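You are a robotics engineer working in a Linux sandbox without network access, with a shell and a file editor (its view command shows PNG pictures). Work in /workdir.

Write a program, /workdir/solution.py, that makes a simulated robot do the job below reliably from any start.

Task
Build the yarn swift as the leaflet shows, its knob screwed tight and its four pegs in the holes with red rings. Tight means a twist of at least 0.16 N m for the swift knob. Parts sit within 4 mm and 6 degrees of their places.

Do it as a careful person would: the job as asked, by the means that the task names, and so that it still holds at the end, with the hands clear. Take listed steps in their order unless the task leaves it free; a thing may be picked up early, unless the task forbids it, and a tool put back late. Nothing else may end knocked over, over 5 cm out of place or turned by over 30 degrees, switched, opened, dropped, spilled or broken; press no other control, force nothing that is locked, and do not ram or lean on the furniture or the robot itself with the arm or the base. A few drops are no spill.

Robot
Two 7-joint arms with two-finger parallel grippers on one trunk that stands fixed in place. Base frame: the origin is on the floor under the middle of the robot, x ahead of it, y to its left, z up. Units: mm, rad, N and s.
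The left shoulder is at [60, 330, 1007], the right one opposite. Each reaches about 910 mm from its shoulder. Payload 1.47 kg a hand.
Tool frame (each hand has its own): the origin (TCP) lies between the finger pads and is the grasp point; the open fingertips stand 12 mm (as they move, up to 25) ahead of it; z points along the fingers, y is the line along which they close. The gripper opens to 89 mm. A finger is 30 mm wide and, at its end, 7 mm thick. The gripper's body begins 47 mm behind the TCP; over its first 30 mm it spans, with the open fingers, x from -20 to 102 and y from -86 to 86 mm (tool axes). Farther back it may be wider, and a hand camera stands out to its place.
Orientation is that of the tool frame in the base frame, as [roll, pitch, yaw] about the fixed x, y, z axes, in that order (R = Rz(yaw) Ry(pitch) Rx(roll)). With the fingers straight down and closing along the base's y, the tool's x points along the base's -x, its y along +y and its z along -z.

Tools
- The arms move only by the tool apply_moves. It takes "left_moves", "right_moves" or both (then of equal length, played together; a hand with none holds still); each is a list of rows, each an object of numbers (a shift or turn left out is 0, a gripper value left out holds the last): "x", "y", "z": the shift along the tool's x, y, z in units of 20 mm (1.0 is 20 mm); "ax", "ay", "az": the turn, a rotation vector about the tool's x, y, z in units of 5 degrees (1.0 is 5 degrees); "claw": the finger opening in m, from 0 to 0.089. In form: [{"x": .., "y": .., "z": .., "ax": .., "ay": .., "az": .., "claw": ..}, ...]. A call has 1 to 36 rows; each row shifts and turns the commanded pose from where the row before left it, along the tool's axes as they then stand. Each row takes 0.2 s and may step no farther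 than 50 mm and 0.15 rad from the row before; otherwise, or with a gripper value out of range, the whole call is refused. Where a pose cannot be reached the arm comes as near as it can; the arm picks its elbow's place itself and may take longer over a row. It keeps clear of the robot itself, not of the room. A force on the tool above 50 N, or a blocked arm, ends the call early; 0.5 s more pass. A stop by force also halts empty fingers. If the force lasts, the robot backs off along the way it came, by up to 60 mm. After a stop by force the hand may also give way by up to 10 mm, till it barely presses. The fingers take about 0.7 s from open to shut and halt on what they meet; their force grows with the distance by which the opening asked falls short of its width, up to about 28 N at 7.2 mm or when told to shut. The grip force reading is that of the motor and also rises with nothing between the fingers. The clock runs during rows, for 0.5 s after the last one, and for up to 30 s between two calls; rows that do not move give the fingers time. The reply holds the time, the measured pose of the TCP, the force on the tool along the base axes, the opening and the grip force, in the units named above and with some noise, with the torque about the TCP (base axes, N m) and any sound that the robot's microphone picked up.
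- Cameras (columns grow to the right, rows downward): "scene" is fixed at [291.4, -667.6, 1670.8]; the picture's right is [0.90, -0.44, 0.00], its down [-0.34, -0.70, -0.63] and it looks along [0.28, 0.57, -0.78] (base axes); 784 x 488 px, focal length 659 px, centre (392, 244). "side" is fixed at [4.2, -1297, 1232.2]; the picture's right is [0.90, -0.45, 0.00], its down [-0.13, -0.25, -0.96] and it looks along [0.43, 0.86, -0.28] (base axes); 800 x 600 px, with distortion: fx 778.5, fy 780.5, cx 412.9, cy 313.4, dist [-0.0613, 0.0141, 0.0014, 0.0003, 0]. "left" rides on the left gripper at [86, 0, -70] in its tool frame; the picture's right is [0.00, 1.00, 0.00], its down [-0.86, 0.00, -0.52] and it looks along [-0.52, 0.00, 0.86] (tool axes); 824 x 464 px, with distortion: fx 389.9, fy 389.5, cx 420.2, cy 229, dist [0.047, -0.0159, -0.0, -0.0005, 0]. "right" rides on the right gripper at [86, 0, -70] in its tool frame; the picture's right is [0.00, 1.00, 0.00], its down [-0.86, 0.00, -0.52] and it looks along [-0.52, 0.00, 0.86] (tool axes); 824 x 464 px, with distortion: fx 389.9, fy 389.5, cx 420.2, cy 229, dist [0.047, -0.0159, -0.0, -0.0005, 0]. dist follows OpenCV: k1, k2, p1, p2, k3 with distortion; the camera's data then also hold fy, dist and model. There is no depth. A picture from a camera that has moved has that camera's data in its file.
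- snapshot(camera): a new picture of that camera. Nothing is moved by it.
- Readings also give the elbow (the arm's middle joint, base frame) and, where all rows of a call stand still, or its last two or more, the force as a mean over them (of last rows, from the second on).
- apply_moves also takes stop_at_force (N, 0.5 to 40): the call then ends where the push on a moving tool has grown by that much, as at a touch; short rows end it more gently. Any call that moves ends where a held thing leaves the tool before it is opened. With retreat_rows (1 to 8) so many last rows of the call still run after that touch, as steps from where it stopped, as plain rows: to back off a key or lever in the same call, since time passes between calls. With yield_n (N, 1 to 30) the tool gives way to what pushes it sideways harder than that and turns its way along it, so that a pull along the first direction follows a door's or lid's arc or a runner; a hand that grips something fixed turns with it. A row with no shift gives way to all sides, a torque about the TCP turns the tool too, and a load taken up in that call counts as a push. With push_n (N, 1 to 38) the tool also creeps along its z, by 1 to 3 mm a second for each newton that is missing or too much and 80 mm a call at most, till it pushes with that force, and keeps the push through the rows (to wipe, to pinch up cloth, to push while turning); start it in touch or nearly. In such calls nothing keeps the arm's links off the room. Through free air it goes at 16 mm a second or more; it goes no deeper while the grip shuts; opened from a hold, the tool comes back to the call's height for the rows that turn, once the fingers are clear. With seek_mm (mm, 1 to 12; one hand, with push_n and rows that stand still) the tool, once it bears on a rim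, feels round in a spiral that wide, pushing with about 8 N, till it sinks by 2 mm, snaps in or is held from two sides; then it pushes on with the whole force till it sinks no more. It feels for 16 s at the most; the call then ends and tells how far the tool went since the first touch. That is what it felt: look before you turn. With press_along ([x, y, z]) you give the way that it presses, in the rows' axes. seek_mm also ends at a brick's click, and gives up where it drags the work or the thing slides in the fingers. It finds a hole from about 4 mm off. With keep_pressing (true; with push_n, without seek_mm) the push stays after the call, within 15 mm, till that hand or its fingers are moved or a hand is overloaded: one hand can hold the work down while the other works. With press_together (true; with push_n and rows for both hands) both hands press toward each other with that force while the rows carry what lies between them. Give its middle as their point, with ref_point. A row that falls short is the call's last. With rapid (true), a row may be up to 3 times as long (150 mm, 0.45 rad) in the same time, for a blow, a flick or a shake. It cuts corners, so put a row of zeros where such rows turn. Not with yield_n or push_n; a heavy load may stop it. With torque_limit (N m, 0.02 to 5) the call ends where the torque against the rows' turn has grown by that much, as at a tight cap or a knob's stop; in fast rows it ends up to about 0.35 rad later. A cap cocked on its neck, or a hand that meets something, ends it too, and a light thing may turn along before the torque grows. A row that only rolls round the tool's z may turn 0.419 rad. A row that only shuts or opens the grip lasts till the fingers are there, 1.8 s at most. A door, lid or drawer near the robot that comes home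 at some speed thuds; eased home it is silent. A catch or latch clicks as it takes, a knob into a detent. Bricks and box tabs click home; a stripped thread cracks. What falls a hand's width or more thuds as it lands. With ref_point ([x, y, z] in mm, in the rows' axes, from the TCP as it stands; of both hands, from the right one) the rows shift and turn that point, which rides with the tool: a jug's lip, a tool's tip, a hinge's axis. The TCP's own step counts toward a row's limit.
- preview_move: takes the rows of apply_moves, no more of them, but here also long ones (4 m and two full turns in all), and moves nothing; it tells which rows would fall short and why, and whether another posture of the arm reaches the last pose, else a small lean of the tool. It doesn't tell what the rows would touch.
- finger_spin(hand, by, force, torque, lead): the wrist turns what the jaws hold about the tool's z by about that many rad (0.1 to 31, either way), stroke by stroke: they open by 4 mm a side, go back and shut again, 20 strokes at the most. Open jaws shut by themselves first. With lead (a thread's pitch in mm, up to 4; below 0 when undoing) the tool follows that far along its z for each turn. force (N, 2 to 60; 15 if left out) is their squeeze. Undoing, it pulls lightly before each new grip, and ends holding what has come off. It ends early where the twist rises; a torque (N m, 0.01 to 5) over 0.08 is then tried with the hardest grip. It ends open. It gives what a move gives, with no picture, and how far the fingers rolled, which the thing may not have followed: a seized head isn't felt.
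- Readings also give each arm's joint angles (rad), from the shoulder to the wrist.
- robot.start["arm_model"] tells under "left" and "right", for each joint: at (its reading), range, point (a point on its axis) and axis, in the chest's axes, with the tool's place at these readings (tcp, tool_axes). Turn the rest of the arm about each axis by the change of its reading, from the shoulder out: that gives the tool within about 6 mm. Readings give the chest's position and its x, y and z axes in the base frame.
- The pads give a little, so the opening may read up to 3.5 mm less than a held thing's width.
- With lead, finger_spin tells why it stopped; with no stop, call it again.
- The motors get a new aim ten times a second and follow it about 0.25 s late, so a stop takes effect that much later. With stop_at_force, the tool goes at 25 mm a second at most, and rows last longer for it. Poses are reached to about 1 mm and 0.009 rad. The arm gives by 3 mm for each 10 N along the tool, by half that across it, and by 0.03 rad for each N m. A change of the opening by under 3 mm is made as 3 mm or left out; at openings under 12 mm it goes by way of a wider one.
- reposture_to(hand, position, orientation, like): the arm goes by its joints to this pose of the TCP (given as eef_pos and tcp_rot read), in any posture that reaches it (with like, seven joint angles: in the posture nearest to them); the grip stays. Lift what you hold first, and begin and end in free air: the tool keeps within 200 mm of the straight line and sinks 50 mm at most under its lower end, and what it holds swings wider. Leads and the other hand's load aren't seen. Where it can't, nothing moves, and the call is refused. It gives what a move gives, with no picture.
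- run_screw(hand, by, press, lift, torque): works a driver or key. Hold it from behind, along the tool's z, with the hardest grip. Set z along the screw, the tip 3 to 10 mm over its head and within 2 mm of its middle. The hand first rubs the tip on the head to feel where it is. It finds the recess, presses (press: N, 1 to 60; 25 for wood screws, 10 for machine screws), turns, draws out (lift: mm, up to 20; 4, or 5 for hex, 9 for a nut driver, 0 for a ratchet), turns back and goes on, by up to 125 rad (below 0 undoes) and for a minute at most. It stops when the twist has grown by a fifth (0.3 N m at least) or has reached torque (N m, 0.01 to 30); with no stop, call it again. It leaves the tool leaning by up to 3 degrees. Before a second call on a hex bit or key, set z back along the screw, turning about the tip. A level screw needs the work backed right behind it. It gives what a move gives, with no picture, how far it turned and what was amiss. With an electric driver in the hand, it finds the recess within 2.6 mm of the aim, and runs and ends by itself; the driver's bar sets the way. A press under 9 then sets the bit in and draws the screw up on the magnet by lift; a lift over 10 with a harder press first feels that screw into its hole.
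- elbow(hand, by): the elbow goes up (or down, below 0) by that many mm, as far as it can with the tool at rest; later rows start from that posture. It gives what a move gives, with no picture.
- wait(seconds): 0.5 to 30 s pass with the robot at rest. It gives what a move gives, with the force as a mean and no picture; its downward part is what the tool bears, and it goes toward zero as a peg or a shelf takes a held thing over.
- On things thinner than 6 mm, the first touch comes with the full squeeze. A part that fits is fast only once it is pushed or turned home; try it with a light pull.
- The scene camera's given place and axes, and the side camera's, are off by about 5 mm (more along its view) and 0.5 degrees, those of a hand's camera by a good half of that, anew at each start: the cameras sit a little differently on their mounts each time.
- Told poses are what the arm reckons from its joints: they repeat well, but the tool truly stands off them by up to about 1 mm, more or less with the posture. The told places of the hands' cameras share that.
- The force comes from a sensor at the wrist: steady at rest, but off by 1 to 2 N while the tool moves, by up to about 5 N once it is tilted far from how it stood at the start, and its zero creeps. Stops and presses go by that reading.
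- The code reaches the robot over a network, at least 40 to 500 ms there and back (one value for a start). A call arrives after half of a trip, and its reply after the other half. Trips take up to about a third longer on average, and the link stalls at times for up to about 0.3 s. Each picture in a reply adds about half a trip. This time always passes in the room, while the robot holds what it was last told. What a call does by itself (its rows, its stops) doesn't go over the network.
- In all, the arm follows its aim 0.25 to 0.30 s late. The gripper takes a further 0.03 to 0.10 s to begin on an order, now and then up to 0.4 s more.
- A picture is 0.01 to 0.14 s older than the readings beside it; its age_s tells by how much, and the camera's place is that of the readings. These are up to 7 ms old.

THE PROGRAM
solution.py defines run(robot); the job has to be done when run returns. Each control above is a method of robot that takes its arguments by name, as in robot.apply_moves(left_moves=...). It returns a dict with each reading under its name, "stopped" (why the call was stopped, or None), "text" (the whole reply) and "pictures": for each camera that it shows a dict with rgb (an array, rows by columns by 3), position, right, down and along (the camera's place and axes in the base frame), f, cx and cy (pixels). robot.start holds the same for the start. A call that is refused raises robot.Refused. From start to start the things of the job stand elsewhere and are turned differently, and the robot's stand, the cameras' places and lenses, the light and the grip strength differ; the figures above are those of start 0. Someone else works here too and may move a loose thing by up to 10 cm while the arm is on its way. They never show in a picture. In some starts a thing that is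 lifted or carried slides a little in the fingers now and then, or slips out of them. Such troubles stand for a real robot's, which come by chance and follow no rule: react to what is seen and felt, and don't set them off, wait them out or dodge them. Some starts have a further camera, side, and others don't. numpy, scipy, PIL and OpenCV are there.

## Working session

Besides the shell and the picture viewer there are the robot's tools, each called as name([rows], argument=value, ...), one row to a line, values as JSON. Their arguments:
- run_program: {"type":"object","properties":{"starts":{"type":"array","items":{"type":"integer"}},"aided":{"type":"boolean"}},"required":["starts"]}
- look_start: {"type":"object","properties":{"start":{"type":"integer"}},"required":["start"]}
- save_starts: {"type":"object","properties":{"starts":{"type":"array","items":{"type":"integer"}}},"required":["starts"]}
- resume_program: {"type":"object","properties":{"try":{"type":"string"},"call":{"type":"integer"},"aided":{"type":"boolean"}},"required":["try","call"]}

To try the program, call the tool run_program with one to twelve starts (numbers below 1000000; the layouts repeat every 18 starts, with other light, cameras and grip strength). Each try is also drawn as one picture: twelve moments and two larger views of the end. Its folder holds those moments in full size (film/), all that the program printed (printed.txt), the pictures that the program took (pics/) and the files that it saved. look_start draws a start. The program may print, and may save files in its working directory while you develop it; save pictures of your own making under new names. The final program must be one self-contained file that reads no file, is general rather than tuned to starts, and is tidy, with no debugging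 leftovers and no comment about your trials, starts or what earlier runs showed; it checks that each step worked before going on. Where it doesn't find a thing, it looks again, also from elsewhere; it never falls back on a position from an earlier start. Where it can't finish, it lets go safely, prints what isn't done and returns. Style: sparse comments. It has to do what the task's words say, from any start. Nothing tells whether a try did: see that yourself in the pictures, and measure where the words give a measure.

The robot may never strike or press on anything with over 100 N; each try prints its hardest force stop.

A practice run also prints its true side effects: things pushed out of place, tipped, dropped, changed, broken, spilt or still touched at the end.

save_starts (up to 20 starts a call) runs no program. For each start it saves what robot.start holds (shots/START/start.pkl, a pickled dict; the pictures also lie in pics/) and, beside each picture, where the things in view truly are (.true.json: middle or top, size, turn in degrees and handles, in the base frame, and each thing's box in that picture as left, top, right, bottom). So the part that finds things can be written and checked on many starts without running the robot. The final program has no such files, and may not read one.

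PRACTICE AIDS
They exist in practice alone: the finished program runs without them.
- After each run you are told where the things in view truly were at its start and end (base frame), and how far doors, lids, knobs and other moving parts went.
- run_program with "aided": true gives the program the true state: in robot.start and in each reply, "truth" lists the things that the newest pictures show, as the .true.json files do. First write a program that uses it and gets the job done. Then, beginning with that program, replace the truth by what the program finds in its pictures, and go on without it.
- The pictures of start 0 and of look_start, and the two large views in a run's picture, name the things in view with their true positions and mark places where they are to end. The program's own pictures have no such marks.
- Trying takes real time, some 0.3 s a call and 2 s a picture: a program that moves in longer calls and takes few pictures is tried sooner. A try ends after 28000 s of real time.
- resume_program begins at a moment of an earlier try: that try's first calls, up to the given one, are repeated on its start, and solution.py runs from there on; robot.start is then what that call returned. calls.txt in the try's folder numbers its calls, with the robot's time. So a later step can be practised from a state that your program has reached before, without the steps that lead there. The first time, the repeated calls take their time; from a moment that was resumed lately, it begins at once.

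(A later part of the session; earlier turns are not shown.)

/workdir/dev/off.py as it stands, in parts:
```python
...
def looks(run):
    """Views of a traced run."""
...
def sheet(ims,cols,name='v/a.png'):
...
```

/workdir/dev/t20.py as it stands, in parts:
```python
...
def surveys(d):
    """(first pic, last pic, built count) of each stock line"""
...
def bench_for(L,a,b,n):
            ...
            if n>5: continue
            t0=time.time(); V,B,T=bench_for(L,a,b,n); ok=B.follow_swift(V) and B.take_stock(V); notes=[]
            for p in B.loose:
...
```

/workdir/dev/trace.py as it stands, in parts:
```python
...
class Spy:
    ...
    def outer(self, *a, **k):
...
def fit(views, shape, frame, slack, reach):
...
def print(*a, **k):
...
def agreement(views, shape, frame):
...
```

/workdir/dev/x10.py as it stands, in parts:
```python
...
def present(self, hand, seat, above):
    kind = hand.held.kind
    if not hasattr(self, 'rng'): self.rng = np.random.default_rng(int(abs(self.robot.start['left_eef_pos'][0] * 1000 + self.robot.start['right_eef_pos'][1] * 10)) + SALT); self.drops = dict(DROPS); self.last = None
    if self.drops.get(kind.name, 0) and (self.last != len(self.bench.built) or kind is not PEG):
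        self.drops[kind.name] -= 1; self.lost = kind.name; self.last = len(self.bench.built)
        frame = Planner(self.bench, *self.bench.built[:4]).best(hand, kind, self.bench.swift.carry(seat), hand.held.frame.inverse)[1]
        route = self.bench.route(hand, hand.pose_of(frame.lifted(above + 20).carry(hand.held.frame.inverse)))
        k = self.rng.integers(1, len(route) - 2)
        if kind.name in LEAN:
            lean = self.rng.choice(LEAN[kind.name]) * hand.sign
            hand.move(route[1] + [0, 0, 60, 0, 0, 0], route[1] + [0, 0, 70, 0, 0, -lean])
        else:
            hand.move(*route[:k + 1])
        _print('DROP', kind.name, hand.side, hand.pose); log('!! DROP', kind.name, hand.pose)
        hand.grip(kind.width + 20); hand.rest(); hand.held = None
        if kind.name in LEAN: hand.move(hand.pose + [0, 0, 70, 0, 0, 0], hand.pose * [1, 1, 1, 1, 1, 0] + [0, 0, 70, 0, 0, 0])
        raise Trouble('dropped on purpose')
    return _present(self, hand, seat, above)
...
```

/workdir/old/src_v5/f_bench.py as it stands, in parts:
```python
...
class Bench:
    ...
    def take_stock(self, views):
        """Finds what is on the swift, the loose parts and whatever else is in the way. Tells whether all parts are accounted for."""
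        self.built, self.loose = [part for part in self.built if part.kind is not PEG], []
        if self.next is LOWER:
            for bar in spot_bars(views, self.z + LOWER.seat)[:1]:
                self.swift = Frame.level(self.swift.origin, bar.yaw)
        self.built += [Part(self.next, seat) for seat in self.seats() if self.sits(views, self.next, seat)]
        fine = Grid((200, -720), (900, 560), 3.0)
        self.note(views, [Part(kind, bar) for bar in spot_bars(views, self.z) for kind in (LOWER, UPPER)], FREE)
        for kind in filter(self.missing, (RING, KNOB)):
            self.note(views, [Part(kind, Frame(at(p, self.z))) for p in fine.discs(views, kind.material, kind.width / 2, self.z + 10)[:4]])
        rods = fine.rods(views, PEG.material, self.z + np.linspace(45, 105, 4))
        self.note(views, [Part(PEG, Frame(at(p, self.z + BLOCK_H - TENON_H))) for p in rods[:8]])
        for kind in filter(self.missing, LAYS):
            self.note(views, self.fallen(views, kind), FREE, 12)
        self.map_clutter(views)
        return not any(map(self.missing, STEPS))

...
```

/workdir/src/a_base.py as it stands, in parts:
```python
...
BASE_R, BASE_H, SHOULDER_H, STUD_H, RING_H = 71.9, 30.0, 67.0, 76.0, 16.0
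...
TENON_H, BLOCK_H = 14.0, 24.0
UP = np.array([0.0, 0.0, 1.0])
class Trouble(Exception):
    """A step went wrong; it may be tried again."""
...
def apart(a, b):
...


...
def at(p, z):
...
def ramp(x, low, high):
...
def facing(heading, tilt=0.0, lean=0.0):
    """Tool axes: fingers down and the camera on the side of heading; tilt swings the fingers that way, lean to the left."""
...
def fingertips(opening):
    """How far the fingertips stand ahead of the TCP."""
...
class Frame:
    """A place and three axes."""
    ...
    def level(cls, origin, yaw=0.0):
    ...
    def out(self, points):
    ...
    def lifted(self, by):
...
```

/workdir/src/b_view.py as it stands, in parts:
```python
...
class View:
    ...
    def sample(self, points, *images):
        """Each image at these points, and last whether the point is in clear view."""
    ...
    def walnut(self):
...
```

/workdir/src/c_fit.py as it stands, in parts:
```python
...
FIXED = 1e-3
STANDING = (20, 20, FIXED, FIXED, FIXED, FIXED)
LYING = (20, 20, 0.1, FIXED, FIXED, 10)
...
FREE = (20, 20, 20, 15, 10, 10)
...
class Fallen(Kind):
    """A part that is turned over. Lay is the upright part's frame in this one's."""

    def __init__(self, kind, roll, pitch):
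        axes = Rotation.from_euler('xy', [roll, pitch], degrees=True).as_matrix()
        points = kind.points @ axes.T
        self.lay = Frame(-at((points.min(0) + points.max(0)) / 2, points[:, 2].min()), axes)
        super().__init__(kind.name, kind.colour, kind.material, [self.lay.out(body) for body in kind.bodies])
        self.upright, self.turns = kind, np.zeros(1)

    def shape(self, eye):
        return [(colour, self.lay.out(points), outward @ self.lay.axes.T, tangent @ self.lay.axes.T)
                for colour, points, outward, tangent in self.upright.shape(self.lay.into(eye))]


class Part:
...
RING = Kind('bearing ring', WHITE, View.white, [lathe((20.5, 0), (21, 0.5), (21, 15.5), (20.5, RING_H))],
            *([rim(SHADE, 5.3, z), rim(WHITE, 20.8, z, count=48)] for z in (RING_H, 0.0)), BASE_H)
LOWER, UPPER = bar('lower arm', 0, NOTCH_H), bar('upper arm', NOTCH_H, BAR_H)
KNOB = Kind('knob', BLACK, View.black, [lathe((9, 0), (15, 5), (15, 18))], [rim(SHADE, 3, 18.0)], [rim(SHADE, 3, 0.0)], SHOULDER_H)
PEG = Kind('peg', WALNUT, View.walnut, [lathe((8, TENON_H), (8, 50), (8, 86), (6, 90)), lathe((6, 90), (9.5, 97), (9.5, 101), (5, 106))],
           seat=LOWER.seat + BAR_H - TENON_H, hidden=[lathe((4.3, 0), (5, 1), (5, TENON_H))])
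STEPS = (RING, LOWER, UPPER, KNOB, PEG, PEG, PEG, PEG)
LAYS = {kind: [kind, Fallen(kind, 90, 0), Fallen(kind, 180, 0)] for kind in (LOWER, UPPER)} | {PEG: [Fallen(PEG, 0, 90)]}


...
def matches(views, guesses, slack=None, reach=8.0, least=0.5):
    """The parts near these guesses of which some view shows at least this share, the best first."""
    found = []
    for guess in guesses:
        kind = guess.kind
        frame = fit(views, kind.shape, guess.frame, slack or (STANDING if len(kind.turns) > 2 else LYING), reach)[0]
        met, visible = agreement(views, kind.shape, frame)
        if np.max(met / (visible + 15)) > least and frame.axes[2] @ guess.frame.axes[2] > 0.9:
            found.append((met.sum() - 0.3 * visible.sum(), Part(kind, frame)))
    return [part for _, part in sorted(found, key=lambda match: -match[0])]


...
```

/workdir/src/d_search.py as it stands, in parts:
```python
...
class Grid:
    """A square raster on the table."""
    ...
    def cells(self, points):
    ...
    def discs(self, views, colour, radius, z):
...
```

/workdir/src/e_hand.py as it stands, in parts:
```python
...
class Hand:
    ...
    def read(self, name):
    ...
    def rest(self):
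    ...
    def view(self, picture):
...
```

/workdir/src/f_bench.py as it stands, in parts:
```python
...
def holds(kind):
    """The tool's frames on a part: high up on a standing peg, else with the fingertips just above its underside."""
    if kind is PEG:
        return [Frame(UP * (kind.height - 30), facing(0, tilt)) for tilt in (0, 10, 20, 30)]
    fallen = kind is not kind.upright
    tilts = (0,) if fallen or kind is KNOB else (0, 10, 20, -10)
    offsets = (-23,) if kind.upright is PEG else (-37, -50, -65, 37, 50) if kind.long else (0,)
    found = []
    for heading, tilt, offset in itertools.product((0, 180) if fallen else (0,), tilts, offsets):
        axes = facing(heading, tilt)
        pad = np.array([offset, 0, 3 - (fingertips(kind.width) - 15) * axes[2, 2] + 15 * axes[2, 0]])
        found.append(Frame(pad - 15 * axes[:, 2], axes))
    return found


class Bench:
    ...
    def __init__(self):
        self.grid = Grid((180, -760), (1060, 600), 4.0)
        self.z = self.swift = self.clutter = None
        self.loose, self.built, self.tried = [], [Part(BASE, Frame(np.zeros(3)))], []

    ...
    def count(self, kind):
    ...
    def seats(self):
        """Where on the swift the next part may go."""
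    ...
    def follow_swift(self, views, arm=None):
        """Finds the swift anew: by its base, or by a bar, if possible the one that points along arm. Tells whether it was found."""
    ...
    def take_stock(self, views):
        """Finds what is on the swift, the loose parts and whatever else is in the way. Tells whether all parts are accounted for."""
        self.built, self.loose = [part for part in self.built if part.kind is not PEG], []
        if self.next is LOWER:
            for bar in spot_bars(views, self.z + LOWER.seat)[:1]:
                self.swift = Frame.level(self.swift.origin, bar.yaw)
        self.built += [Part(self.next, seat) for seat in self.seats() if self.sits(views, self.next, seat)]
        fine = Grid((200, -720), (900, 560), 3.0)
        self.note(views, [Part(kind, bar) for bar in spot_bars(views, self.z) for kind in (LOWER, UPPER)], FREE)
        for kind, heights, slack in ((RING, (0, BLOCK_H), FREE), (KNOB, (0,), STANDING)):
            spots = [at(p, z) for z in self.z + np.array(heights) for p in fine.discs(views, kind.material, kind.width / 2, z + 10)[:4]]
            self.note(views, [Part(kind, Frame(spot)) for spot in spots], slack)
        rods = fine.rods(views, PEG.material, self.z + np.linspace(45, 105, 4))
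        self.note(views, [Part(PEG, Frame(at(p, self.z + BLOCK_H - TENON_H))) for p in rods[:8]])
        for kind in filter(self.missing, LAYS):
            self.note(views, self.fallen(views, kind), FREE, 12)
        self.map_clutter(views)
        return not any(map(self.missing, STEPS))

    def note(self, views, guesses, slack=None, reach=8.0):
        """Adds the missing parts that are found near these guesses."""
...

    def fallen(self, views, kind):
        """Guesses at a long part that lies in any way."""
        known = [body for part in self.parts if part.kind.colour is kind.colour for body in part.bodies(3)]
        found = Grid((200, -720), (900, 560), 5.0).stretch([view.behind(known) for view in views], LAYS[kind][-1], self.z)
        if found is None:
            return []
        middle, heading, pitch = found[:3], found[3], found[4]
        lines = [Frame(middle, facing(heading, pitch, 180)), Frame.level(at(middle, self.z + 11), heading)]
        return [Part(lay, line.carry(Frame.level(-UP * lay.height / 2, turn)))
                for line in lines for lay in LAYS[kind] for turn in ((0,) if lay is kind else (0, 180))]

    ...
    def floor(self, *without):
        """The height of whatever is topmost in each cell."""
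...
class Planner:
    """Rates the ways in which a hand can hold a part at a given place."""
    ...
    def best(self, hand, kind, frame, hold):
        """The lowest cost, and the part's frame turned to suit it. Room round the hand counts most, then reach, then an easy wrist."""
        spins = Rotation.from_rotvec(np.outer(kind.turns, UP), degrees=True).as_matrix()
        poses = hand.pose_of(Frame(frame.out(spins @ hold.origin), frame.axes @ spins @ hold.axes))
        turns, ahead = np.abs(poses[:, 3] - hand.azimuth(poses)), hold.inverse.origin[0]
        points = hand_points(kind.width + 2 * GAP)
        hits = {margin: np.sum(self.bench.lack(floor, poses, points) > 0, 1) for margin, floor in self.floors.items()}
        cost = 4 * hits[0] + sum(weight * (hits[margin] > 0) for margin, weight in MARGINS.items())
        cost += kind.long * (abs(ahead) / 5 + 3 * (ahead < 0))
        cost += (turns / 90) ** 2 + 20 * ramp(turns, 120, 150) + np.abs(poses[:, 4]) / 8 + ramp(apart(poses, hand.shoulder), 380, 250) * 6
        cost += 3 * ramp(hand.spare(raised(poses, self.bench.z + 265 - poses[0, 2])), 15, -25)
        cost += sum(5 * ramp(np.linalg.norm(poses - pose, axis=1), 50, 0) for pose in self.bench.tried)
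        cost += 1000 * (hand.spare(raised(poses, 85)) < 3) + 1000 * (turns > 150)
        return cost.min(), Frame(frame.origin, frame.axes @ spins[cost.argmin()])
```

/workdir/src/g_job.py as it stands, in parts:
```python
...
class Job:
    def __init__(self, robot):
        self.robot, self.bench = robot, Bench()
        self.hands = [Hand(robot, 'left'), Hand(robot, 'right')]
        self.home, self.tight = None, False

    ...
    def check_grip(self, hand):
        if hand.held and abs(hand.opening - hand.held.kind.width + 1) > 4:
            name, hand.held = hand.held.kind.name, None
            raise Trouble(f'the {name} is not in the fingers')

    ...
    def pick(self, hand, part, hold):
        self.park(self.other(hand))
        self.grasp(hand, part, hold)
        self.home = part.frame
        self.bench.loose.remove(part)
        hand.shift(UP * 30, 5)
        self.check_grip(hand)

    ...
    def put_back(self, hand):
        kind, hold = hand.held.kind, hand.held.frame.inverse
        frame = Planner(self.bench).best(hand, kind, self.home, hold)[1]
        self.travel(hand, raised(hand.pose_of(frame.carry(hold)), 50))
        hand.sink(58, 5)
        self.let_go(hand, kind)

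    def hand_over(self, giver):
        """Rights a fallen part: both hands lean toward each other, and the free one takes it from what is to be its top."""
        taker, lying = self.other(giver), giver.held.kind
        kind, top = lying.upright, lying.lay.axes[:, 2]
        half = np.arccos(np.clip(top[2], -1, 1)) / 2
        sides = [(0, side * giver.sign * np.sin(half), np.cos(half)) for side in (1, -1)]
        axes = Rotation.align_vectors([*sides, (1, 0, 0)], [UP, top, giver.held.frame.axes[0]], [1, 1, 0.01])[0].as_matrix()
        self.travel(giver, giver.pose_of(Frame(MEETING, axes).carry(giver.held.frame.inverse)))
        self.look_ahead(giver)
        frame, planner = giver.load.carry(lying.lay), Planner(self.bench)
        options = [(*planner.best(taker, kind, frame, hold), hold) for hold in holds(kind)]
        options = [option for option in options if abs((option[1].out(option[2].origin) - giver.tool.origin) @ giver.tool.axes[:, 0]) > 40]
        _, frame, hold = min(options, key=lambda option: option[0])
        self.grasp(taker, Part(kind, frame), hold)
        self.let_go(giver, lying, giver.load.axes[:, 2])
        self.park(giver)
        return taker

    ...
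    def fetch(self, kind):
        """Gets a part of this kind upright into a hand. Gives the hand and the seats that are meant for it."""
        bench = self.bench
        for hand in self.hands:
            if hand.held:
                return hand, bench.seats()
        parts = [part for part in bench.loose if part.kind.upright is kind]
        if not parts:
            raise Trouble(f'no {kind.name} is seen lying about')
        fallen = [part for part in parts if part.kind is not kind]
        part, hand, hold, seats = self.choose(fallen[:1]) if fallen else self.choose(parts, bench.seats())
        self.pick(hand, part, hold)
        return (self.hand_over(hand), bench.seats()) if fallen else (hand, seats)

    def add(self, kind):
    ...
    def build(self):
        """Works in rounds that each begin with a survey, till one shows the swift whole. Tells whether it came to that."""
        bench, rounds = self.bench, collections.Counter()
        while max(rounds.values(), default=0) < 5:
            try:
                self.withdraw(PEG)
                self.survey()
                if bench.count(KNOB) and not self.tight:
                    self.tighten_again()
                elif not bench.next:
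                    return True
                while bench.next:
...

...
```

```bash
cd /workdir; cat > dev/t21.py <<'E'
# floor map of a traced survey with the true footprints: t21.py RUN:index ...
import sys
args=sys.argv[1:]; __name__='x'
exec(open('dev/t20.py').read())
ims=[]
for arg in args:
    run,k=arg.split(':'); d=sorted(glob.glob(f'runs/{run}*'))[0]; L=looks(run); a,b,n=surveys(d)[int(k)]
    V,B,T=bench_for(L,a,b,n); B.follow_swift(V); B.take_stock(V)
    g=B.grid; S=3
    im=cv2.applyColorMap(np.clip((B.floor()-B.z)*2.3,0,255).astype(np.uint8),cv2.COLORMAP_VIRIDIS)
    im=cv2.resize(im,None,fx=S*2,fy=S*2,interpolation=cv2.INTER_NEAREST)
    for t in T:
        if 'block' in t['name']:
            f=Frame.level(t['centre'],t['yaw']); w,h,_=np.array(t['size'])/2
            P=f.out([[w,h,0],[-w,h,0],[-w,-h,0],[w,-h,0]]); uv=((P[:,:2]-g.low)/g.step+0.5)*S*2
            cv2.polylines(im,[uv[:,::-1].round().astype(np.int32)],True,(0,0,255),1)
    c=(g.cells(B.swift.origin)*S*2); im=im[max(c[0]-350,0):c[0]+350, c[1]-560:c[1]+560][::-1,::-1]
    ims.append(cv2.resize(im,(800,500),interpolation=cv2.INTER_AREA))
    if len(args)<3: ims.append(cv2.resize(V[0].rgb[...,::-1],(800,500)))
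sheet(ims,2)
E
python3 dev/t21.py 040_start13:3 033_start42:1
```

```text
(no output)
```

View /workdir/v/a.png

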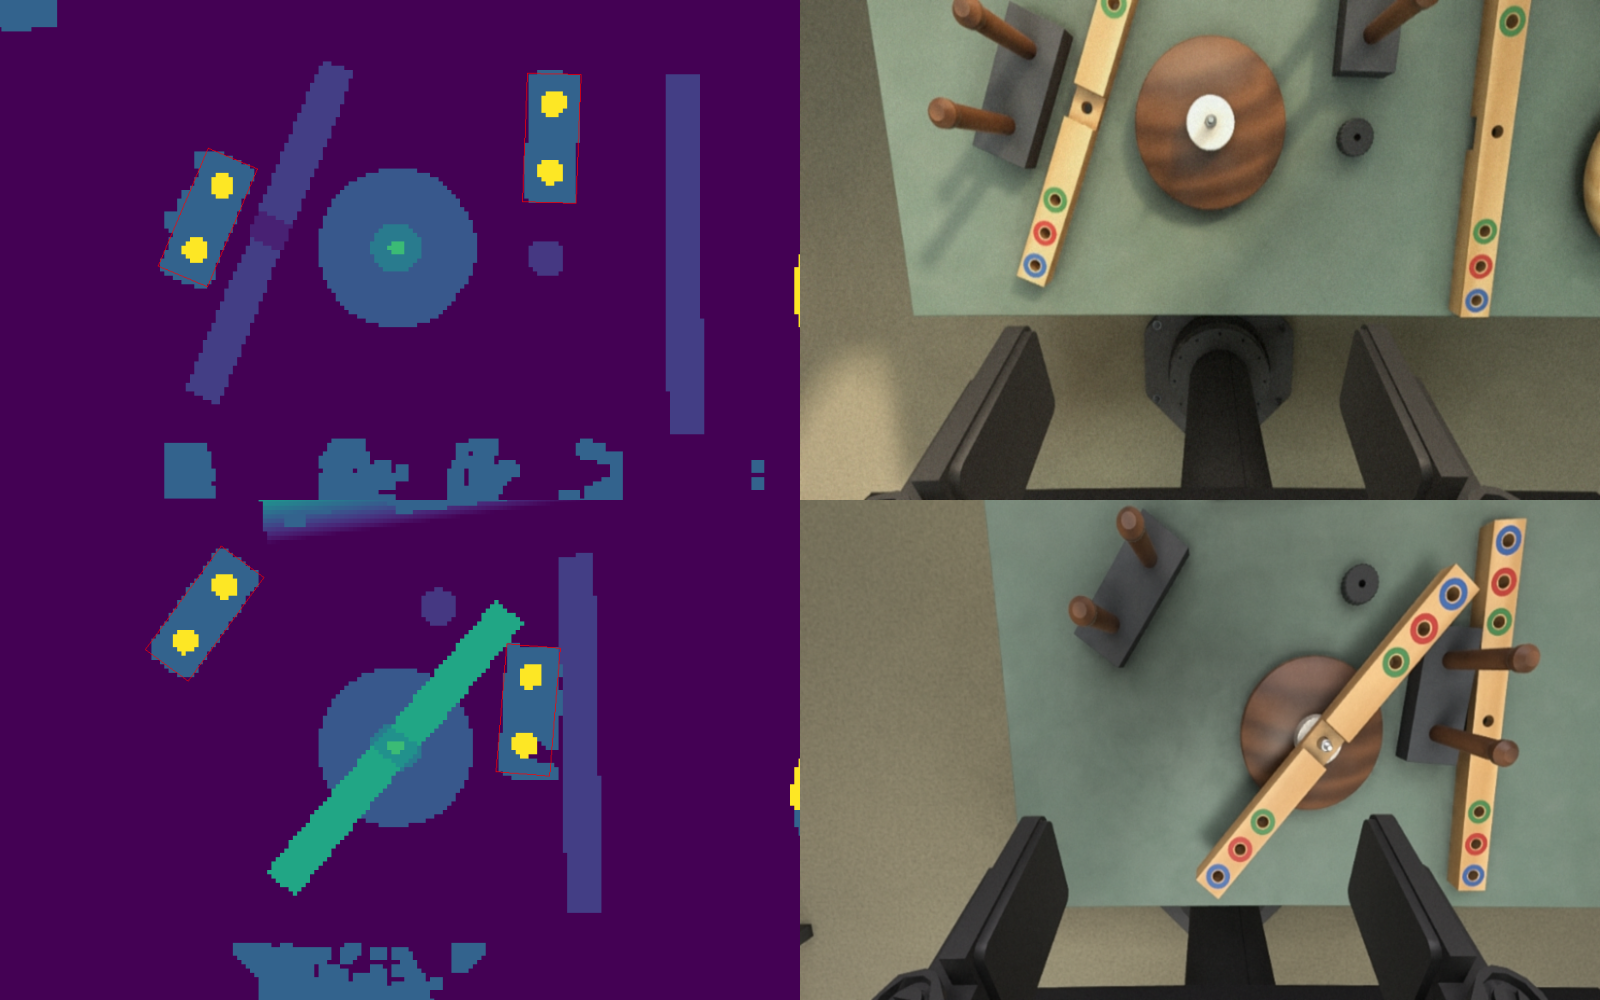

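```bash
cd /workdir; cat > dev/t22.py <<'E'
import sys
args=sys.argv[1:]; __name__='x'
exec(open('dev/t20.py').read())
INV=Fallen(KNOB,0,180)
for run in args:
  for d in sorted(glob.glob(f'runs/{run}*')):
    L=looks(os.path.basename(d))
    for a,b,n in surveys(d):
        if n>4 or (b-a>6 and a): continue
        V,B,T=bench_for(L,a,b,n); t=[t for t in T if t['name']=='swift knob' and t['centre'][2]>700]
        if not t: continue
        t=t[0]; out=[]
        for k in (KNOB,INV):
            f=fit(V,k.shape,Frame(at(t['centre'],B.z)),STANDING,6)[0]; m,v=agreement(V,k.shape,f); m0,v0=fit(V,k.shape,f,(FIXED,)*6,2)[1:]
            out+=[m.sum()/v.sum(),m0/v0,m.sum()-0.3*v.sum(),m0-0.3*v0]
        print(os.path.basename(d),a,t['tilt'],np.round(out,2),'up' if out[2]>out[6] else 'INV','up' if out[3]>out[7] else 'INV',flush=True)
E
python3 dev/t22.py 038 037 > /tmp/o1.txt 2>&1 & python3 dev/t22.py 035 034 040_start12 > /tmp/o2.txt 2>&1; wait; cat /tmp/o1.txt /tmp/o2.txt
```

```text
038_start10 0 0 [  0.96   0.85 321.7  271.7    0.78   0.46 231.8   82.9 ] up up
038_start10 14 0 [  0.93   0.74 185.8  130.1    0.78   0.54 142.6   71.5 ] up up
038_start10 21 0 [  0.95   0.83 192.2  158.6    0.8    0.56 147.9   77.7 ] up up
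038_start10 28 0 [  0.95   0.79 190.5  143.8    0.77   0.52 139.2   66.6 ] up up
038_start10 35 0 [  0.93   0.75 185.5  133.5    0.79   0.55 143.5   75.6 ] up up
038_start11 0 0 [  0.88   0.79 231.9  195.2    0.69   0.5  156.8   83.8 ] up up
038_start11 14 0 [ 0.93  0.77 74.6  55.6   0.82  0.6  65.2  37.9 ] up up
038_start11 21 0 [ 0.91  0.72 83.9  52.9   0.83  0.55 73.3  33.9 ] up up
038_start11 28 0 [ 0.82  0.86 59.5  62.    0.89  0.57 74.9  33.8 ] INV up
038_start11 35 0 [ 0.96  0.78 87.8  61.6   0.81  0.51 70.6  27.4 ] up up
038_start6 0 0 [  0.93   0.76 489.4  354.5    0.72   0.49 327.4  149.5 ] up up
038_start6 14 0 [  0.95   0.72 370.   237.     0.72   0.51 237.5  120.4 ] up up
038_start7 0 0 [  0.93   0.83 422.5  354.5    0.73   0.46 287.8  108.  ] up up
038_start7 14 0 [  0.95   0.83 303.9  248.6    0.83   0.51 249.3   98.5 ] up up
038_start7 22 0 [  0.95   0.81 303.3  237.6    0.81   0.46 240.    72.5 ] up up
038_start7 30 0 [  0.93   0.84 299.1  256.4    0.78   0.46 229.1   76.3 ] up up
038_start7 50 180 [  0.83   0.55 220.2  105.2    0.95   0.88 270.2  242.2 ] INV INV
038_start7 58 180 [  0.68   0.44 149.2   53.5    0.76   0.71 181.9  163.2 ] INV INV
038_start7 65 180 [  0.7    0.45 159.7   60.7    0.77   0.69 187.7  157.  ] INV INV
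038_start7 73 180 [  0.87   0.56 260.   119.     0.96   0.81 304.8  238.2 ] INV INV
038_start8 0 0 [  0.79   0.61 330.7  210.7    0.61   0.42 214.9   82.2 ] up up
038_start8 14 0 [  0.85   0.65 258.3  163.1    0.71   0.48 195.3   83.5 ] up up
038_start8 22 0 [  0.86   0.67 261.9  171.1    0.71   0.52 199.1  105.  ] up up
038_start8 42 0 [  0.86   0.66 251.   161.6    0.62   0.5  148.6   93.  ] up up
038_start8 50 180 [  0.82   0.46 268.    83.     0.94   0.76 335.   241.  ] INV INV
038_start8 58 180 [  0.8    0.45 209.2   62.2    0.82   0.67 215.9  154.3 ] INV INV
038_start9 0 0 [  0.72   0.62 293.   213.5    0.61   0.46 217.   111.3 ] up up
038_start9 14 0 [  0.67   0.59 164.3  128.2    0.6    0.42 137.1   54.7 ] up up
038_start9 22 0 [  0.69   0.6  173.5  134.4    0.59   0.46 133.9   71.8 ] up up
038_start9 38 0 [  0.68   0.6  168.2  132.6    0.59   0.41 130.5   47.6 ] up up
038_start9 53 46 [   0.2     0.1   -63.2  -127.2     0.18    0.15  -77.2   -93.2 ] up INV
038_start9 71 46 [   0.17    0.1   -83.2  -124.2     0.2     0.14  -60.2  -102.2 ] INV INV
038_start9 89 46 [   0.15    0.13  -94.2  -104.2     0.15    0.1   -95.2  -125.2 ] up up
038_start9 107 46 [   0.16    0.1   -85.2  -122.2     0.16    0.12  -88.2  -109.2 ] up INV
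037_start0 0 0 [  0.89   0.76 595.6  463.     0.64   0.46 347.5  164.7 ] up up
037_start3 0 0 [  0.89   0.7  292.1  195.8    0.57   0.48 133.8   90.2 ] up up
035_start44 0 0 [  0.84   0.74 372.5  304.5    0.74   0.41 304.3   78.6 ] up up
035_start50 0 0 [  0.89   0.82 510.   449.6    0.68   0.46 319.   133.6 ] up up
035_start50 14 0 [  0.89   0.76 319.1  247.7    0.75   0.48 243.9   95.8 ] up up
035_start69 0 0 [  0.95   0.89 305.   273.9    0.66   0.5  169.6   98.2 ] up up
035_start71 0 0 [  0.87   0.7  278.   194.3    0.74   0.5  216.    97.6 ] up up
035_start72 0 0 [  0.93   0.83 625.3  524.3    0.69   0.42 387.8  124.  ] up up
035_start73 0 0 [  0.92   0.7  303.4  189.5    0.71   0.47 199.4   80.2 ] up up
035_start73 21 0 [  0.94   0.8  119.6   93.6    0.65   0.64  65.3   65.  ] up up
034_start44 0 0 [  0.84   0.69 370.7  270.3    0.74   0.45 308.8  105.5 ] up up
034_start59 0 0 [  0.85   0.74 252.3  201.3    0.67   0.45 171.4   67.3 ] up up
034_start59 14 0 [  0.83   0.77 129.9  115.8    0.67   0.6   93.7   73.4 ] up up
034_start59 26 0 [  0.83   0.75 131.9  109.1    0.71   0.59  96.8   68.5 ] up up
034_start67 0 0 [  0.87   0.69 474.9  322.2    0.74   0.46 371.   130.7 ] up up
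034_start68 0 0 [  0.93   0.84 540.8  461.3    0.75   0.46 378.2  136.2 ] up up
034_start68 18 0 [  0.92   0.77 342.   262.1    0.77   0.53 257.5  125.6 ] up up
034_start69 0 0 [  0.96   0.89 309.7  280.4    0.65   0.49 166.4   92.4 ] up up
034_start69 26 0 [  0.97   0.84 152.2  120.5    0.75   0.55 100.8   58.  ] up up
034_start69 34 0 [  0.95   0.84 150.7  124.3    0.75   0.56 102.3   61.2 ] up up
034_start69 42 0 [  0.98   0.86 154.6  128.6    0.75   0.57 101.9   64.2 ] up up
034_start69 50 0 [  0.97   0.86 150.5  125.5    0.74   0.59  98.8   65.9 ] up up
034_start70 0 0 [  0.88   0.74 392.   301.     0.7    0.37 273.5   49.1 ] up up
040_start12 0 0 [  0.91   0.65 257.3  146.3    0.55   0.45 107.4   65.4 ] up up
040_start12 14 0 [  0.9    0.68 125.6   78.6    0.66   0.45  75.6   31.6 ] up up
040_start12 22 0 [  0.88   0.63 120.6   69.6    0.64   0.44  70.6   28.6 ] up up
040_start12 34 0 [  0.92   0.68 129.6   78.6    0.65   0.43  73.6   26.6 ] up up
040_start12 42 0 [  0.89   0.67 122.6   77.6    0.66   0.44  74.6   28.6 ] up up
040_start12 57 0 [  0.85   0.61 114.6   64.6    0.63   0.47  69.6   35.6 ] up up
040_start12 68 0 [  0.91   0.66 126.6   75.6    0.63   0.46  69.6   33.6 ] up up
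040_start12 86 0 [  0.88   0.66 119.6   74.6    0.6    0.47  62.6   34.6 ] up up
040_start12 104 0 [  0.92   0.65 128.6   72.6    0.66   0.44  74.6   29.6 ] up up
```

```bash
cd /workdir; cat > dev/ed.py <<'E'
def sub(f,a,b):
    f='/workdir/src/'+[x for x in __import__('os').listdir('/workdir/src') if x.startswith(f+'_')][0] if len(f)==1 else f
    s=open(f).read(); assert s.count(a)==1,(f,a,s.count(a)); open(f,'w').write(s.replace(a,b))
E
python3 - <<'E'
exec(open('dev/ed.py').read())
sub('c','''    """A part that is turned over. Lay is the upright part's frame in this one's."""

    def __init__(self, kind, roll, pitch):''','''    """A part that is turned over. Lay is the upright part's frame in this one's; it looks the same again after each period."""

    def __init__(self, kind, roll, pitch, period=360):''')
sub('c',"self.upright, self.turns = kind, np.zeros(1)","self.upright, self.turns = kind, np.arange(0.0, 360, period)")
sub('c',"LAYS = {kind: [kind, Fallen(kind, 90, 0), Fallen(kind, 180, 0)] for kind in (LOWER, UPPER)} | {PEG: [Fallen(PEG, 0, 90)]}",
"""LAYS = {kind: [kind, Fallen(kind, 90, 0), Fallen(kind, 180, 0)] for kind in (LOWER, UPPER)} | {
    RING: [RING, Fallen(RING, 0, 90, 180)], KNOB: [KNOB, Fallen(KNOB, 0, 90), Fallen(KNOB, 0, 180, 10)], PEG: [Fallen(PEG, 0, 90)]}""")
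sub('c',"""        frame = fit(views, kind.shape, guess.frame, slack or (STANDING if len(kind.turns) > 2 else LYING), reach)[0]
        met, visible = agreement(views, kind.shape, frame)
        if np.max(met / (visible + 15)) > least and frame.axes[2] @ guess.frame.axes[2] > 0.9:
            found.append((met.sum() - 0.3 * visible.sum(), Part(kind, frame)))
""","""        frame, all_met, all_visible = fit(views, kind.shape, guess.frame, slack or (STANDING if len(kind.turns) > 2 else LYING), reach)
        met, visible = agreement(views, kind.shape, frame)
        if np.max(met / (visible + 15)) > least and frame.axes[2] @ guess.frame.axes[2] > 0.9:
            found.append((all_met - 0.3 * all_visible, Part(kind, frame)))
""")
sub('f',"""    tilts = (0,) if fallen or kind is KNOB else (0, 10, 20, -10)
    offsets = (-23,) if kind.upright is PEG else (-37, -50, -65, 37, 50) if kind.long else (0,)
    found = []
    for heading, tilt, offset in itertools.product((0, 180) if fallen else (0,), tilts, offsets):
        axes = facing(heading, tilt)
        pad = np.array([offset, 0, 3 - (fingertips(kind.width) - 15) * axes[2, 2] + 15 * axes[2, 0]])
""","""    tilts = (-22,) if fallen and not kind.long else (0,) if fallen or kind is KNOB else (0, 10, 20, -10)
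    offsets = (-23,) if kind.upright is PEG else (-37, -50, -65, -100, 37, 50, 100) if kind.long else (0,)
    found = []
    for heading, tilt, offset in itertools.product((0, 180) if fallen and kind.long else (0,), tilts, offsets):
        axes = facing(heading, tilt)
        pad = np.array([offset, 0, 3 - (fingertips(kind.width) - 15) * axes[2, 2] + 15 * abs(axes[2, 0])])
""")
sub('f',"""        self.z = self.swift = self.clutter = None
""","""        self.z = self.swift = self.clutter = self.dropped = None
""")
sub('f',"""        fine = Grid((200, -720), (900, 560), 3.0)
""","")
sub('f',"""        for kind, heights, slack in ((RING, (0, BLOCK_H), FREE), (KNOB, (0,), STANDING)):
            spots = [at(p, z) for z in self.z + np.array(heights) for p in fine.discs(views, kind.material, kind.width / 2, z + 10)[:4]]
            self.note(views, [Part(kind, Frame(spot)) for spot in spots], slack)
        rods = fine.rods(views, PEG.material, self.z + np.linspace(45, 105, 4))
        self.note(views, [Part(PEG, Frame(at(p, self.z + BLOCK_H - TENON_H))) for p in rods[:8]])
        for kind in filter(self.missing, LAYS):
            self.note(views, self.fallen(views, kind), FREE, 12)
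""","""        for kind in filter(self.missing, (RING, KNOB)):
            self.note(views, self.discs(views, kind), FREE if kind is RING else None)
        rods = self.fine.rods(views, PEG.material, self.z + np.linspace(45, 105, 4))
        self.note(views, [Part(PEG, Frame(at(p, self.z + BLOCK_H - TENON_H))) for p in rods[:8]])
        for kind in filter(self.missing, (LOWER, UPPER, PEG)):
            self.note(views, self.fallen(views, kind), FREE, 12)
""")
sub('f',"""        self.grid = Grid((180, -760), (1060, 600), 4.0)
""","""        self.grid, self.fine = Grid((180, -760), (1060, 600), 4.0), Grid((200, -720), (900, 560), 3.0)
""")
sub('f','''    def fallen(self, views, kind):
''','''    def discs(self, views, kind):
        """Guesses at the ring or the knob. One that was dropped may lie on any side, and the ring may lean on something."""
        spots = self.fine.discs(views, kind.material, kind.width / 2, self.z + 10)[:4]
        if kind is not self.dropped:
            return [Part(kind, Frame(at(p, self.z))) for p in spots]
        guesses = [Part(lay, Frame.level(at(p, self.z), turn)) for p in spots for lay in LAYS[kind] for turn in range(0, 360 // len(lay.turns), 45)]
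        for z in self.z + np.array([20, 35, 75]) if kind is RING else ():
            for p in self.fine.discs(views, kind.material, kind.width / 2, z)[:1]:
                guesses += [Part(kind, Frame(at(p, z), facing(turn, 25, 180)).lifted(-RING_H / 2)) for turn in range(0, 360, 60)]
        return guesses

    def fallen(self, views, kind):
''')
sub('f',"cost += kind.long * (abs(ahead) / 5 + 3 * (ahead < 0))","cost += kind.long * (abs(ahead) / 5 + 3 * (ahead < 0) + 15 * (abs(ahead) > 80))")
sub('f',"sum(5 * ramp(","sum(20 * ramp(")
sub('g',"self.home, self.tight = None, False","self.homes, self.tight = {}, False")
sub('g',"""            name, hand.held = hand.held.kind.name, None
            raise Trouble(f'the {name} is not in the fingers')""","""            self.bench.dropped, hand.held = hand.held.kind.upright, None
            raise Trouble(f'the {self.bench.dropped.name} is not in the fingers')""")
sub('g',"""        self.home = part.frame
""","""        if part.kind is PEG or part.kind.upright not in self.homes:
            self.homes[part.kind.upright] = part.frame
""")
sub('g',"Planner(self.bench).best(hand, kind, self.home, hold)[1]","Planner(self.bench).best(hand, kind, self.homes[kind.upright], hold)[1]")
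sub('g','''    def hand_over(self, giver):
        """Rights a fallen part:''','''    def tip_over(self, hand):
        """Lays a fallen ring or knob down with the hand tilted far back, so that it comes to rest on its next side."""
        kind = hand.held.kind.upright
        hand.held = Part(kind, Frame(hand.held.middle, facing(0, 50).T).lifted(-kind.height / 2))
        self.put_back(hand)
        raise Trouble(f'the {kind.name} had to be turned over')

    def hand_over(self, giver):
        """Rights a fallen bar or peg:''')
sub('g',"""        return (self.hand_over(hand), bench.seats()) if fallen else (hand, seats)
""","""        if fallen and not part.kind.long:
            self.tip_over(hand)
        return (self.hand_over(hand), bench.seats()) if fallen else (hand, seats)
""")
sub('g',"default=0) < 5:","default=0) < 6:")
sub('dev/x10.py',"hand.rest(); hand.held = None","hand.rest(); hand.held = None; self.bench.dropped = kind")
sub('dev/t20.py',"V,B,T=bench_for(L,a,b,n); ok=","V,B,T=bench_for(L,a,b,n); B.dropped=B.next if a else None; ok=")
E
python3 dev/t20.py 040_start10 040_start11 040_start15 040_start14 > /tmp/o1.txt 2>&1 & python3 dev/t20.py 038_start7 038_start8 040_start12 > /tmp/o2.txt 2>&1; wait; cat /tmp/o1.txt /tmp/o2.txt
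```

```text
040_start10 0 12 1 True [] [] 5s
040_start10 14 20 1 True [] ['bearing ring e=2 tilt 38/39 at [596. -87. 741.]'] 7s
040_start10 22 28 1 True [] ['bearing ring e=2 tilt 38/39 at [596. -88. 741.]'] 7s
040_start10 29 35 1 True [] ['bearing ring e=2 tilt 38/39 at [596. -87. 740.]'] 7s
040_start10 37 43 1 True [] ['bearing ring e=2 tilt 30/31 at [ 675. -101.  797.]'] 5s
040_start10 37 49 1 True [] ['bearing ring e=2 tilt 29/31 at [ 675. -101.  798.]'] 10s
040_start10 37 55 1 True [] ['bearing ring e=2 tilt 29/31 at [ 675. -101.  797.]'] 11s
040_start11 0 12 1 True [] [] 5s
040_start11 14 20 1 True [] ['bearing ring/1 e=1 tilt 0/90 at [581. 122. 742.]'] 5s
040_start11 14 26 1 True [] ['bearing ring/1 e=3 tilt 0/90 at [582. 119. 742.]'] 11s
040_start11 14 32 1 True [] ['bearing ring/1 e=2 tilt 0/90 at [581. 121. 742.]'] 15s
040_start11 32 38 1 True [] ['bearing ring/1 e=1 tilt 0/90 at [581. 121. 742.]'] 6s
040_start11 32 44 1 True [] ['bearing ring/1 e=2 tilt 13/90 at [581. 121. 742.]'] 11s
040_start11 32 50 1 True [] ['bearing ring/1 e=2 tilt 0/90 at [581. 121. 742.]'] 16s
040_start11 50 56 1 True [] ['bearing ring/1 e=2 tilt 14/90 at [581. 121. 743.]'] 6s
040_start11 50 62 1 True [] ['bearing ring/1 e=2 tilt 11/90 at [581. 121. 743.]'] 11s
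040_start11 50 68 1 True [] ['bearing ring/1 e=2 tilt 12/90 at [581. 121. 742.]'] 16s
040_start11 68 74 1 True [] ['bearing ring/1 e=3 tilt 0/90 at [582. 119. 742.]'] 5s
040_start11 68 80 1 True [] ['bearing ring/1 e=4 tilt 0/90 at [582. 119. 742.]'] 9s
040_start11 68 86 1 True [] ['bearing ring/1 e=3 tilt 0/90 at [582. 120. 742.]'] 13s
040_start15 0 12 1 True [] [] 5s
040_start15 14 20 1 True [] [] 6s
040_start15 22 28 1 True [] ['bearing ring e=1 tilt 34/35 at [ 511. -143.  739.]'] 7s
040_start15 30 36 1 True [] ['bearing ring e=1 tilt 34/35 at [ 511. -143.  738.]'] 6s
040_start15 37 43 1 True [] ['bearing ring e=1 tilt 34/35 at [ 511. -143.  738.]'] 5s
040_start14 0 12 1 True [] [] 5s
040_start14 14 20 1 True [] ['bearing ring e=1 tilt 0/180 at [ 537. -215.  729.]'] 5s
040_start14 22 28 1 True [] [] 6s
040_start14 34 40 2 True [] ['lower arm/1 e=2 tilt 18/104 at [652.  36. 758.]'] 4s
040_start14 45 51 2 True [] ['lower arm e=1 tilt 6/6 at [467.  68. 738.]'] 2s
040_start14 57 63 3 True [] ['peg e=2 tilt 0/10 at [ 618. -264.  784.]', 'upper arm/2 e=1 tilt 14/165 at [ 596. -236.  765.]'] 3s
040_start14 68 74 3 False ['knob'] ['peg e=83 tilt 0/0 at [ 691. -175.  784.]', 'upper arm/1 e=1 tilt 23/100 at [521. -87. 779.]'] 3s
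040_start14 68 80 3 False ['knob'] ['peg e=83 tilt 0/0 at [ 691. -175.  784.]', 'upper arm/1 e=1 tilt 22/100 at [521. -87. 779.]'] 6s
040_start14 68 86 3 False ['knob'] ['peg e=1 tilt 0/11 at [ 618. -266.  784.]', 'upper arm/1 e=1 tilt 22/100 at [521. -87. 778.]'] 9s
038_start7 0 12 1 True [] [] 6s
038_start7 14 20 1 True [] [] 5s
038_start7 22 28 1 True [] [] 7s
038_start7 30 36 1 True [] [] 7s
038_start7 50 56 4 True [] ['knob/2 e=2 tilt 0/180 at [ 513. -268.  730.]'] 5s
038_start7 58 64 4 True [] ['knob/2 e=2 tilt 0/180 at [ 535. -185.  730.]'] 4s
038_start7 65 71 4 True [] ['knob/2 e=2 tilt 0/180 at [ 535. -185.  730.]'] 5s
038_start7 73 79 4 True [] ['knob/2 e=2 tilt 0/180 at [ 593. -193.  730.]'] 4s
038_start8 0 12 1 True [] [] 6s
038_start8 14 20 1 True [] ['bearing ring e=2 tilt 0/180 at [ 457. -138.  729.]'] 5s
038_start8 22 28 1 True [] ['bearing ring e=1 tilt 0/180 at [ 504. -110.  729.]'] 6s
038_start8 42 48 4 True [] [] 4s
038_start8 50 56 4 True [] ['knob/2 e=1 tilt 0/180 at [ 646. -231.  730.]'] 4s
038_start8 58 64 4 True [] ['knob/2 e=1 tilt 0/180 at [ 572. -150.  730.]'] 4s
040_start12 0 12 1 True [] [] 6s
040_start12 14 20 1 False ['bearing ring'] [] 5s
040_start12 22 28 1 True [] [] 6s
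040_start12 34 40 2 True [] [] 3s
040_start12 42 48 2 True [] ['lower arm/2 e=0 tilt 13/164 at [613. -33. 750.]'] 5s
040_start12 57 63 3 True [] ['upper arm/2 e=1 tilt 9/172 at [ 577. -201.  753.]'] 4s
040_start12 68 74 3 False ['upper arm'] [] 3s
040_start12 68 80 3 False ['upper arm'] [] 6s
040_start12 68 86 3 False ['upper arm'] [] 9s
040_start12 86 92 3 False ['upper arm'] [] 4s
040_start12 86 98 3 False ['upper arm'] [] 6s
040_start12 86 104 3 False ['upper arm'] [] 8s
040_start12 104 110 3 False ['upper arm'] [] 3s
040_start12 104 116 3 False ['upper arm'] [] 6s
040_start12 104 122 3 False ['upper arm'] [] 9s
```

```bash
cd /workdir; cat > /tmp/a.py <<'E'
import sys
__name__='x'
exec(open('dev/t20.py').read())
d='runs/040_start12'; L=looks('040_start12'); V,B,T=bench_for(L,14,20,1); B.follow_swift(V)
for z in (10,20,28,35,45): print(z,B.fine.discs(V,RING.material,21,B.z+z)[:4])
B.dropped=RING
for g in B.discs(V,RING)[-18:]:
    f,m,v=fit(V,g.kind.shape,g.frame,FREE,8); print(g.middle,Part(g.kind,f).middle,f.axes[:,2],m,v,f.axes[2]@g.frame.axes[2])
for run,a,b,n in (('040_start14',68,74,3),('040_start14',57,63,3),('040_start14',0,12,1),('040_start12',14,20,1),('038_start6',30,36,4)):
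  L=looks(run); V,B,T=bench_for(L,a,b,n); B.follow_swift(V)
  rods=B.fine.rods(V,PEG.material,B.z+np.linspace(45,105,4))
  for p in rods[:8]:
    f,m,v=fit(V,PEG.shape,Frame(at(p,B.z+10)),STANDING,8); mm,vv=agreement(V,PEG.shape,f)
    axis=f.out(np.outer(np.linspace(25, 100, 16), UP))
    wood, seen = sum(np.sum(view.sample(axis, view.walnut() * view.clear), 1) for view in V)
    e=min(apart(np.array(t['centre']),f.origin) for t in T if t['name']=='swift peg')
    print(run,a,f.origin,'e %.0f'%e,m,v,'%.2f %.2f'%(np.max(mm/(vv+15)),wood/(seen+1)))
E
python3 /tmp/a.py
```

```text
10 [array([ 782., -582.,    0.]), array([ 779., -687.,    0.]), array([ 776., -240.,    0.])]
20 [array([ 776., -576.,    0.]), array([ 773., -681.,    0.]), array([ 776., -240.,    0.]), array([ 530., -108.,    0.])]
28 [array([ 773., -573.,    0.]), array([ 770., -675.,    0.]), array([ 773., -237.,    0.]), array([ 530., -108.,    0.])]
35 [array([ 767., -570.,    0.]), array([ 767., -669.,    0.]), array([ 530., -108.,    0.]), array([ 773., -237.,    0.])]
45 [array([ 761., -564.,    0.]), array([ 761., -660.,    0.]), array([ 533., -105.,    0.]), array([ 770., -234.,    0.])]
[ 776.  -576.   740.9] [ 750.41 -551.48  796.1 ] [-0.38  0.39  0.84] 52 106 0.9361862281268115
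[ 776.  -576.   740.9] [ 756.15 -560.32  778.  ] [-0.42 -0.26  0.87] 30 117 0.9824507957970082
[ 776.  -576.   740.9] [ 756.45 -557.2   783.37] [-0.39 -0.35  0.85] 49 111 0.8116852719904234
[ 776.  -576.   740.9] [ 750.26 -550.86  796.4 ] [0.27 0.41 0.87] 37 106 0.9115616765928704
[ 776.  -576.   740.9] [ 760.   -561.55  776.24] [0.21 0.43 0.88] 36 106 0.9970624272794125
[ 776.  -576.   740.9] [ 745.51 -544.62  806.97] [-0.4   0.25  0.88] 47 105 0.9704131788249828
[ 767.  -570.   755.9] [ 746.55 -545.75  804.82] [-0.41  0.25  0.88] 47 106 0.9739147885263688
[ 767.  -570.   755.9] [ 757.06 -558.25  781.86] [-0.42 -0.35  0.84] 48 112 0.9754042729131625
[ 767.  -570.   755.9] [ 746.86 -551.45  792.31] [-0.04 -0.08  1.  ] 19 117 0.9251364498249938
[ 767.  -570.   755.9] [ 753.27 -555.3   787.15] [0.4  0.31 0.86] 33 112 0.9709629438284956
[ 767.  -570.   755.9] [ 747.83 -548.34  802.04] [-0.38  0.37  0.85] 54 107 0.8827259028567707
[ 767.  -570.   755.9] [ 737.43 -542.3   817.93] [-0.09  0.67  0.74] 33 108 0.9381721314250868
[ 746.  -549.   795.9] [ 745.66 -545.97  806.07] [-0.38  0.41  0.83] 48 106 0.9529394298897504
[ 746.  -549.   795.9] [ 730.52 -529.07  842.61] [-0.68 -0.36  0.64] 51 101 0.8819597948691558
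[ 746.  -549.   795.9] [ 720.96 -526.07  845.25] [-0.   -0.15  0.99] 19 111 0.9527179311854604
[ 746.  -549.   795.9] [ 725.67 -527.24  840.51] [0.35 0.15 0.92] 20 108 0.99279022555554
[ 746.  -549.   795.9] [ 747.27 -547.91  802.94] [-0.37  0.4   0.84] 49 107 0.8441982871653606
[ 746.  -549.   795.9] [ 738.47 -537.45  820.54] [-0.33  0.38  0.86] 43 108 0.9870672355232575
040_start14 68 [725.03  62.52 730.51] e 1 268 305 0.88 0.98
040_start14 68 [660.87  65.64 730.51] e 1 312 347 0.88 0.98
040_start14 68 [ 680.65 -257.39  730.51] e 1 240 294 0.85 0.98
040_start14 68 [ 617.97 -264.25  730.51] e 1 95 391 0.73 0.91
040_start14 68 [ 691.22 -174.77  730.51] e 83 87 301 0.70 0.56
040_start14 68 [542.21   8.66 730.51] e 131 88 421 0.61 0.41
040_start14 57 [724.76  62.71 730.51] e 1 245 303 0.88 0.97
040_start14 57 [660.88  65.6  730.51] e 1 291 355 0.88 0.98
040_start14 57 [ 680.36 -257.32  730.51] e 0 203 293 0.79 0.97
040_start14 57 [ 618.01 -264.44  730.51] e 2 101 390 0.53 0.91
040_start14 57 [ 692.23 -174.45  730.51] e 83 65 300 0.60 0.50
040_start14 57 [542.09   4.5  730.51] e 133 69 421 0.62 0.41
040_start14 0 [ 679.9  -257.91  730.51] e 1 358 449 0.89 0.98
040_start14 0 [724.76  62.71 730.51] e 1 432 504 0.88 0.99
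040_start14 0 [ 615.64 -257.89  730.51] e 1 463 636 0.88 0.98
040_start14 0 [660.81  65.57 730.51] e 1 501 577 0.88 0.98
040_start14 0 [ 686.09 -650.33  730.51] e 393 48 192 0.30 0.68
040_start14 0 [ 622.12 -652.05  730.51] e 395 29 194 0.15 0.97
040_start14 0 [ 546.87 -651.3   730.51] e 400 41 220 0.20 0.97
040_start12 14 [679.03  54.3  730.9 ] e 1 274 301 0.87 0.98
040_start12 14 [ 521.24 -228.75  730.9 ] e 1 269 319 0.88 0.98
040_start12 14 [615.94  65.37 730.9 ] e 1 416 476 0.86 0.99
040_start12 14 [ 583.22 -243.59  730.9 ] e 1 445 480 0.87 0.99
038_start6 30 [ 475.77 -186.94  730.31] e 1 229 230 0.88 0.97
038_start6 30 [624.11  94.35 730.31] e 2 458 505 0.88 0.98
038_start6 30 [ 539.56 -192.29  730.31] e 1 352 387 0.87 0.98
038_start6 30 [572.2  131.96 730.31] e 2 413 459 0.87 0.98
038_start6 30 [ 404.1  -154.68  730.31] e 78 23 136 0.18 0.45
038_start6 30 [547.13  26.45 730.31] e 101 80 422 0.81 0.35
038_start6 30 [ 564.28 -139.69  730.31] e 58 63 405 0.43 0.46
038_start6 30 [386.06   9.26 730.31] e 215 22 131 0.18 0.44
```

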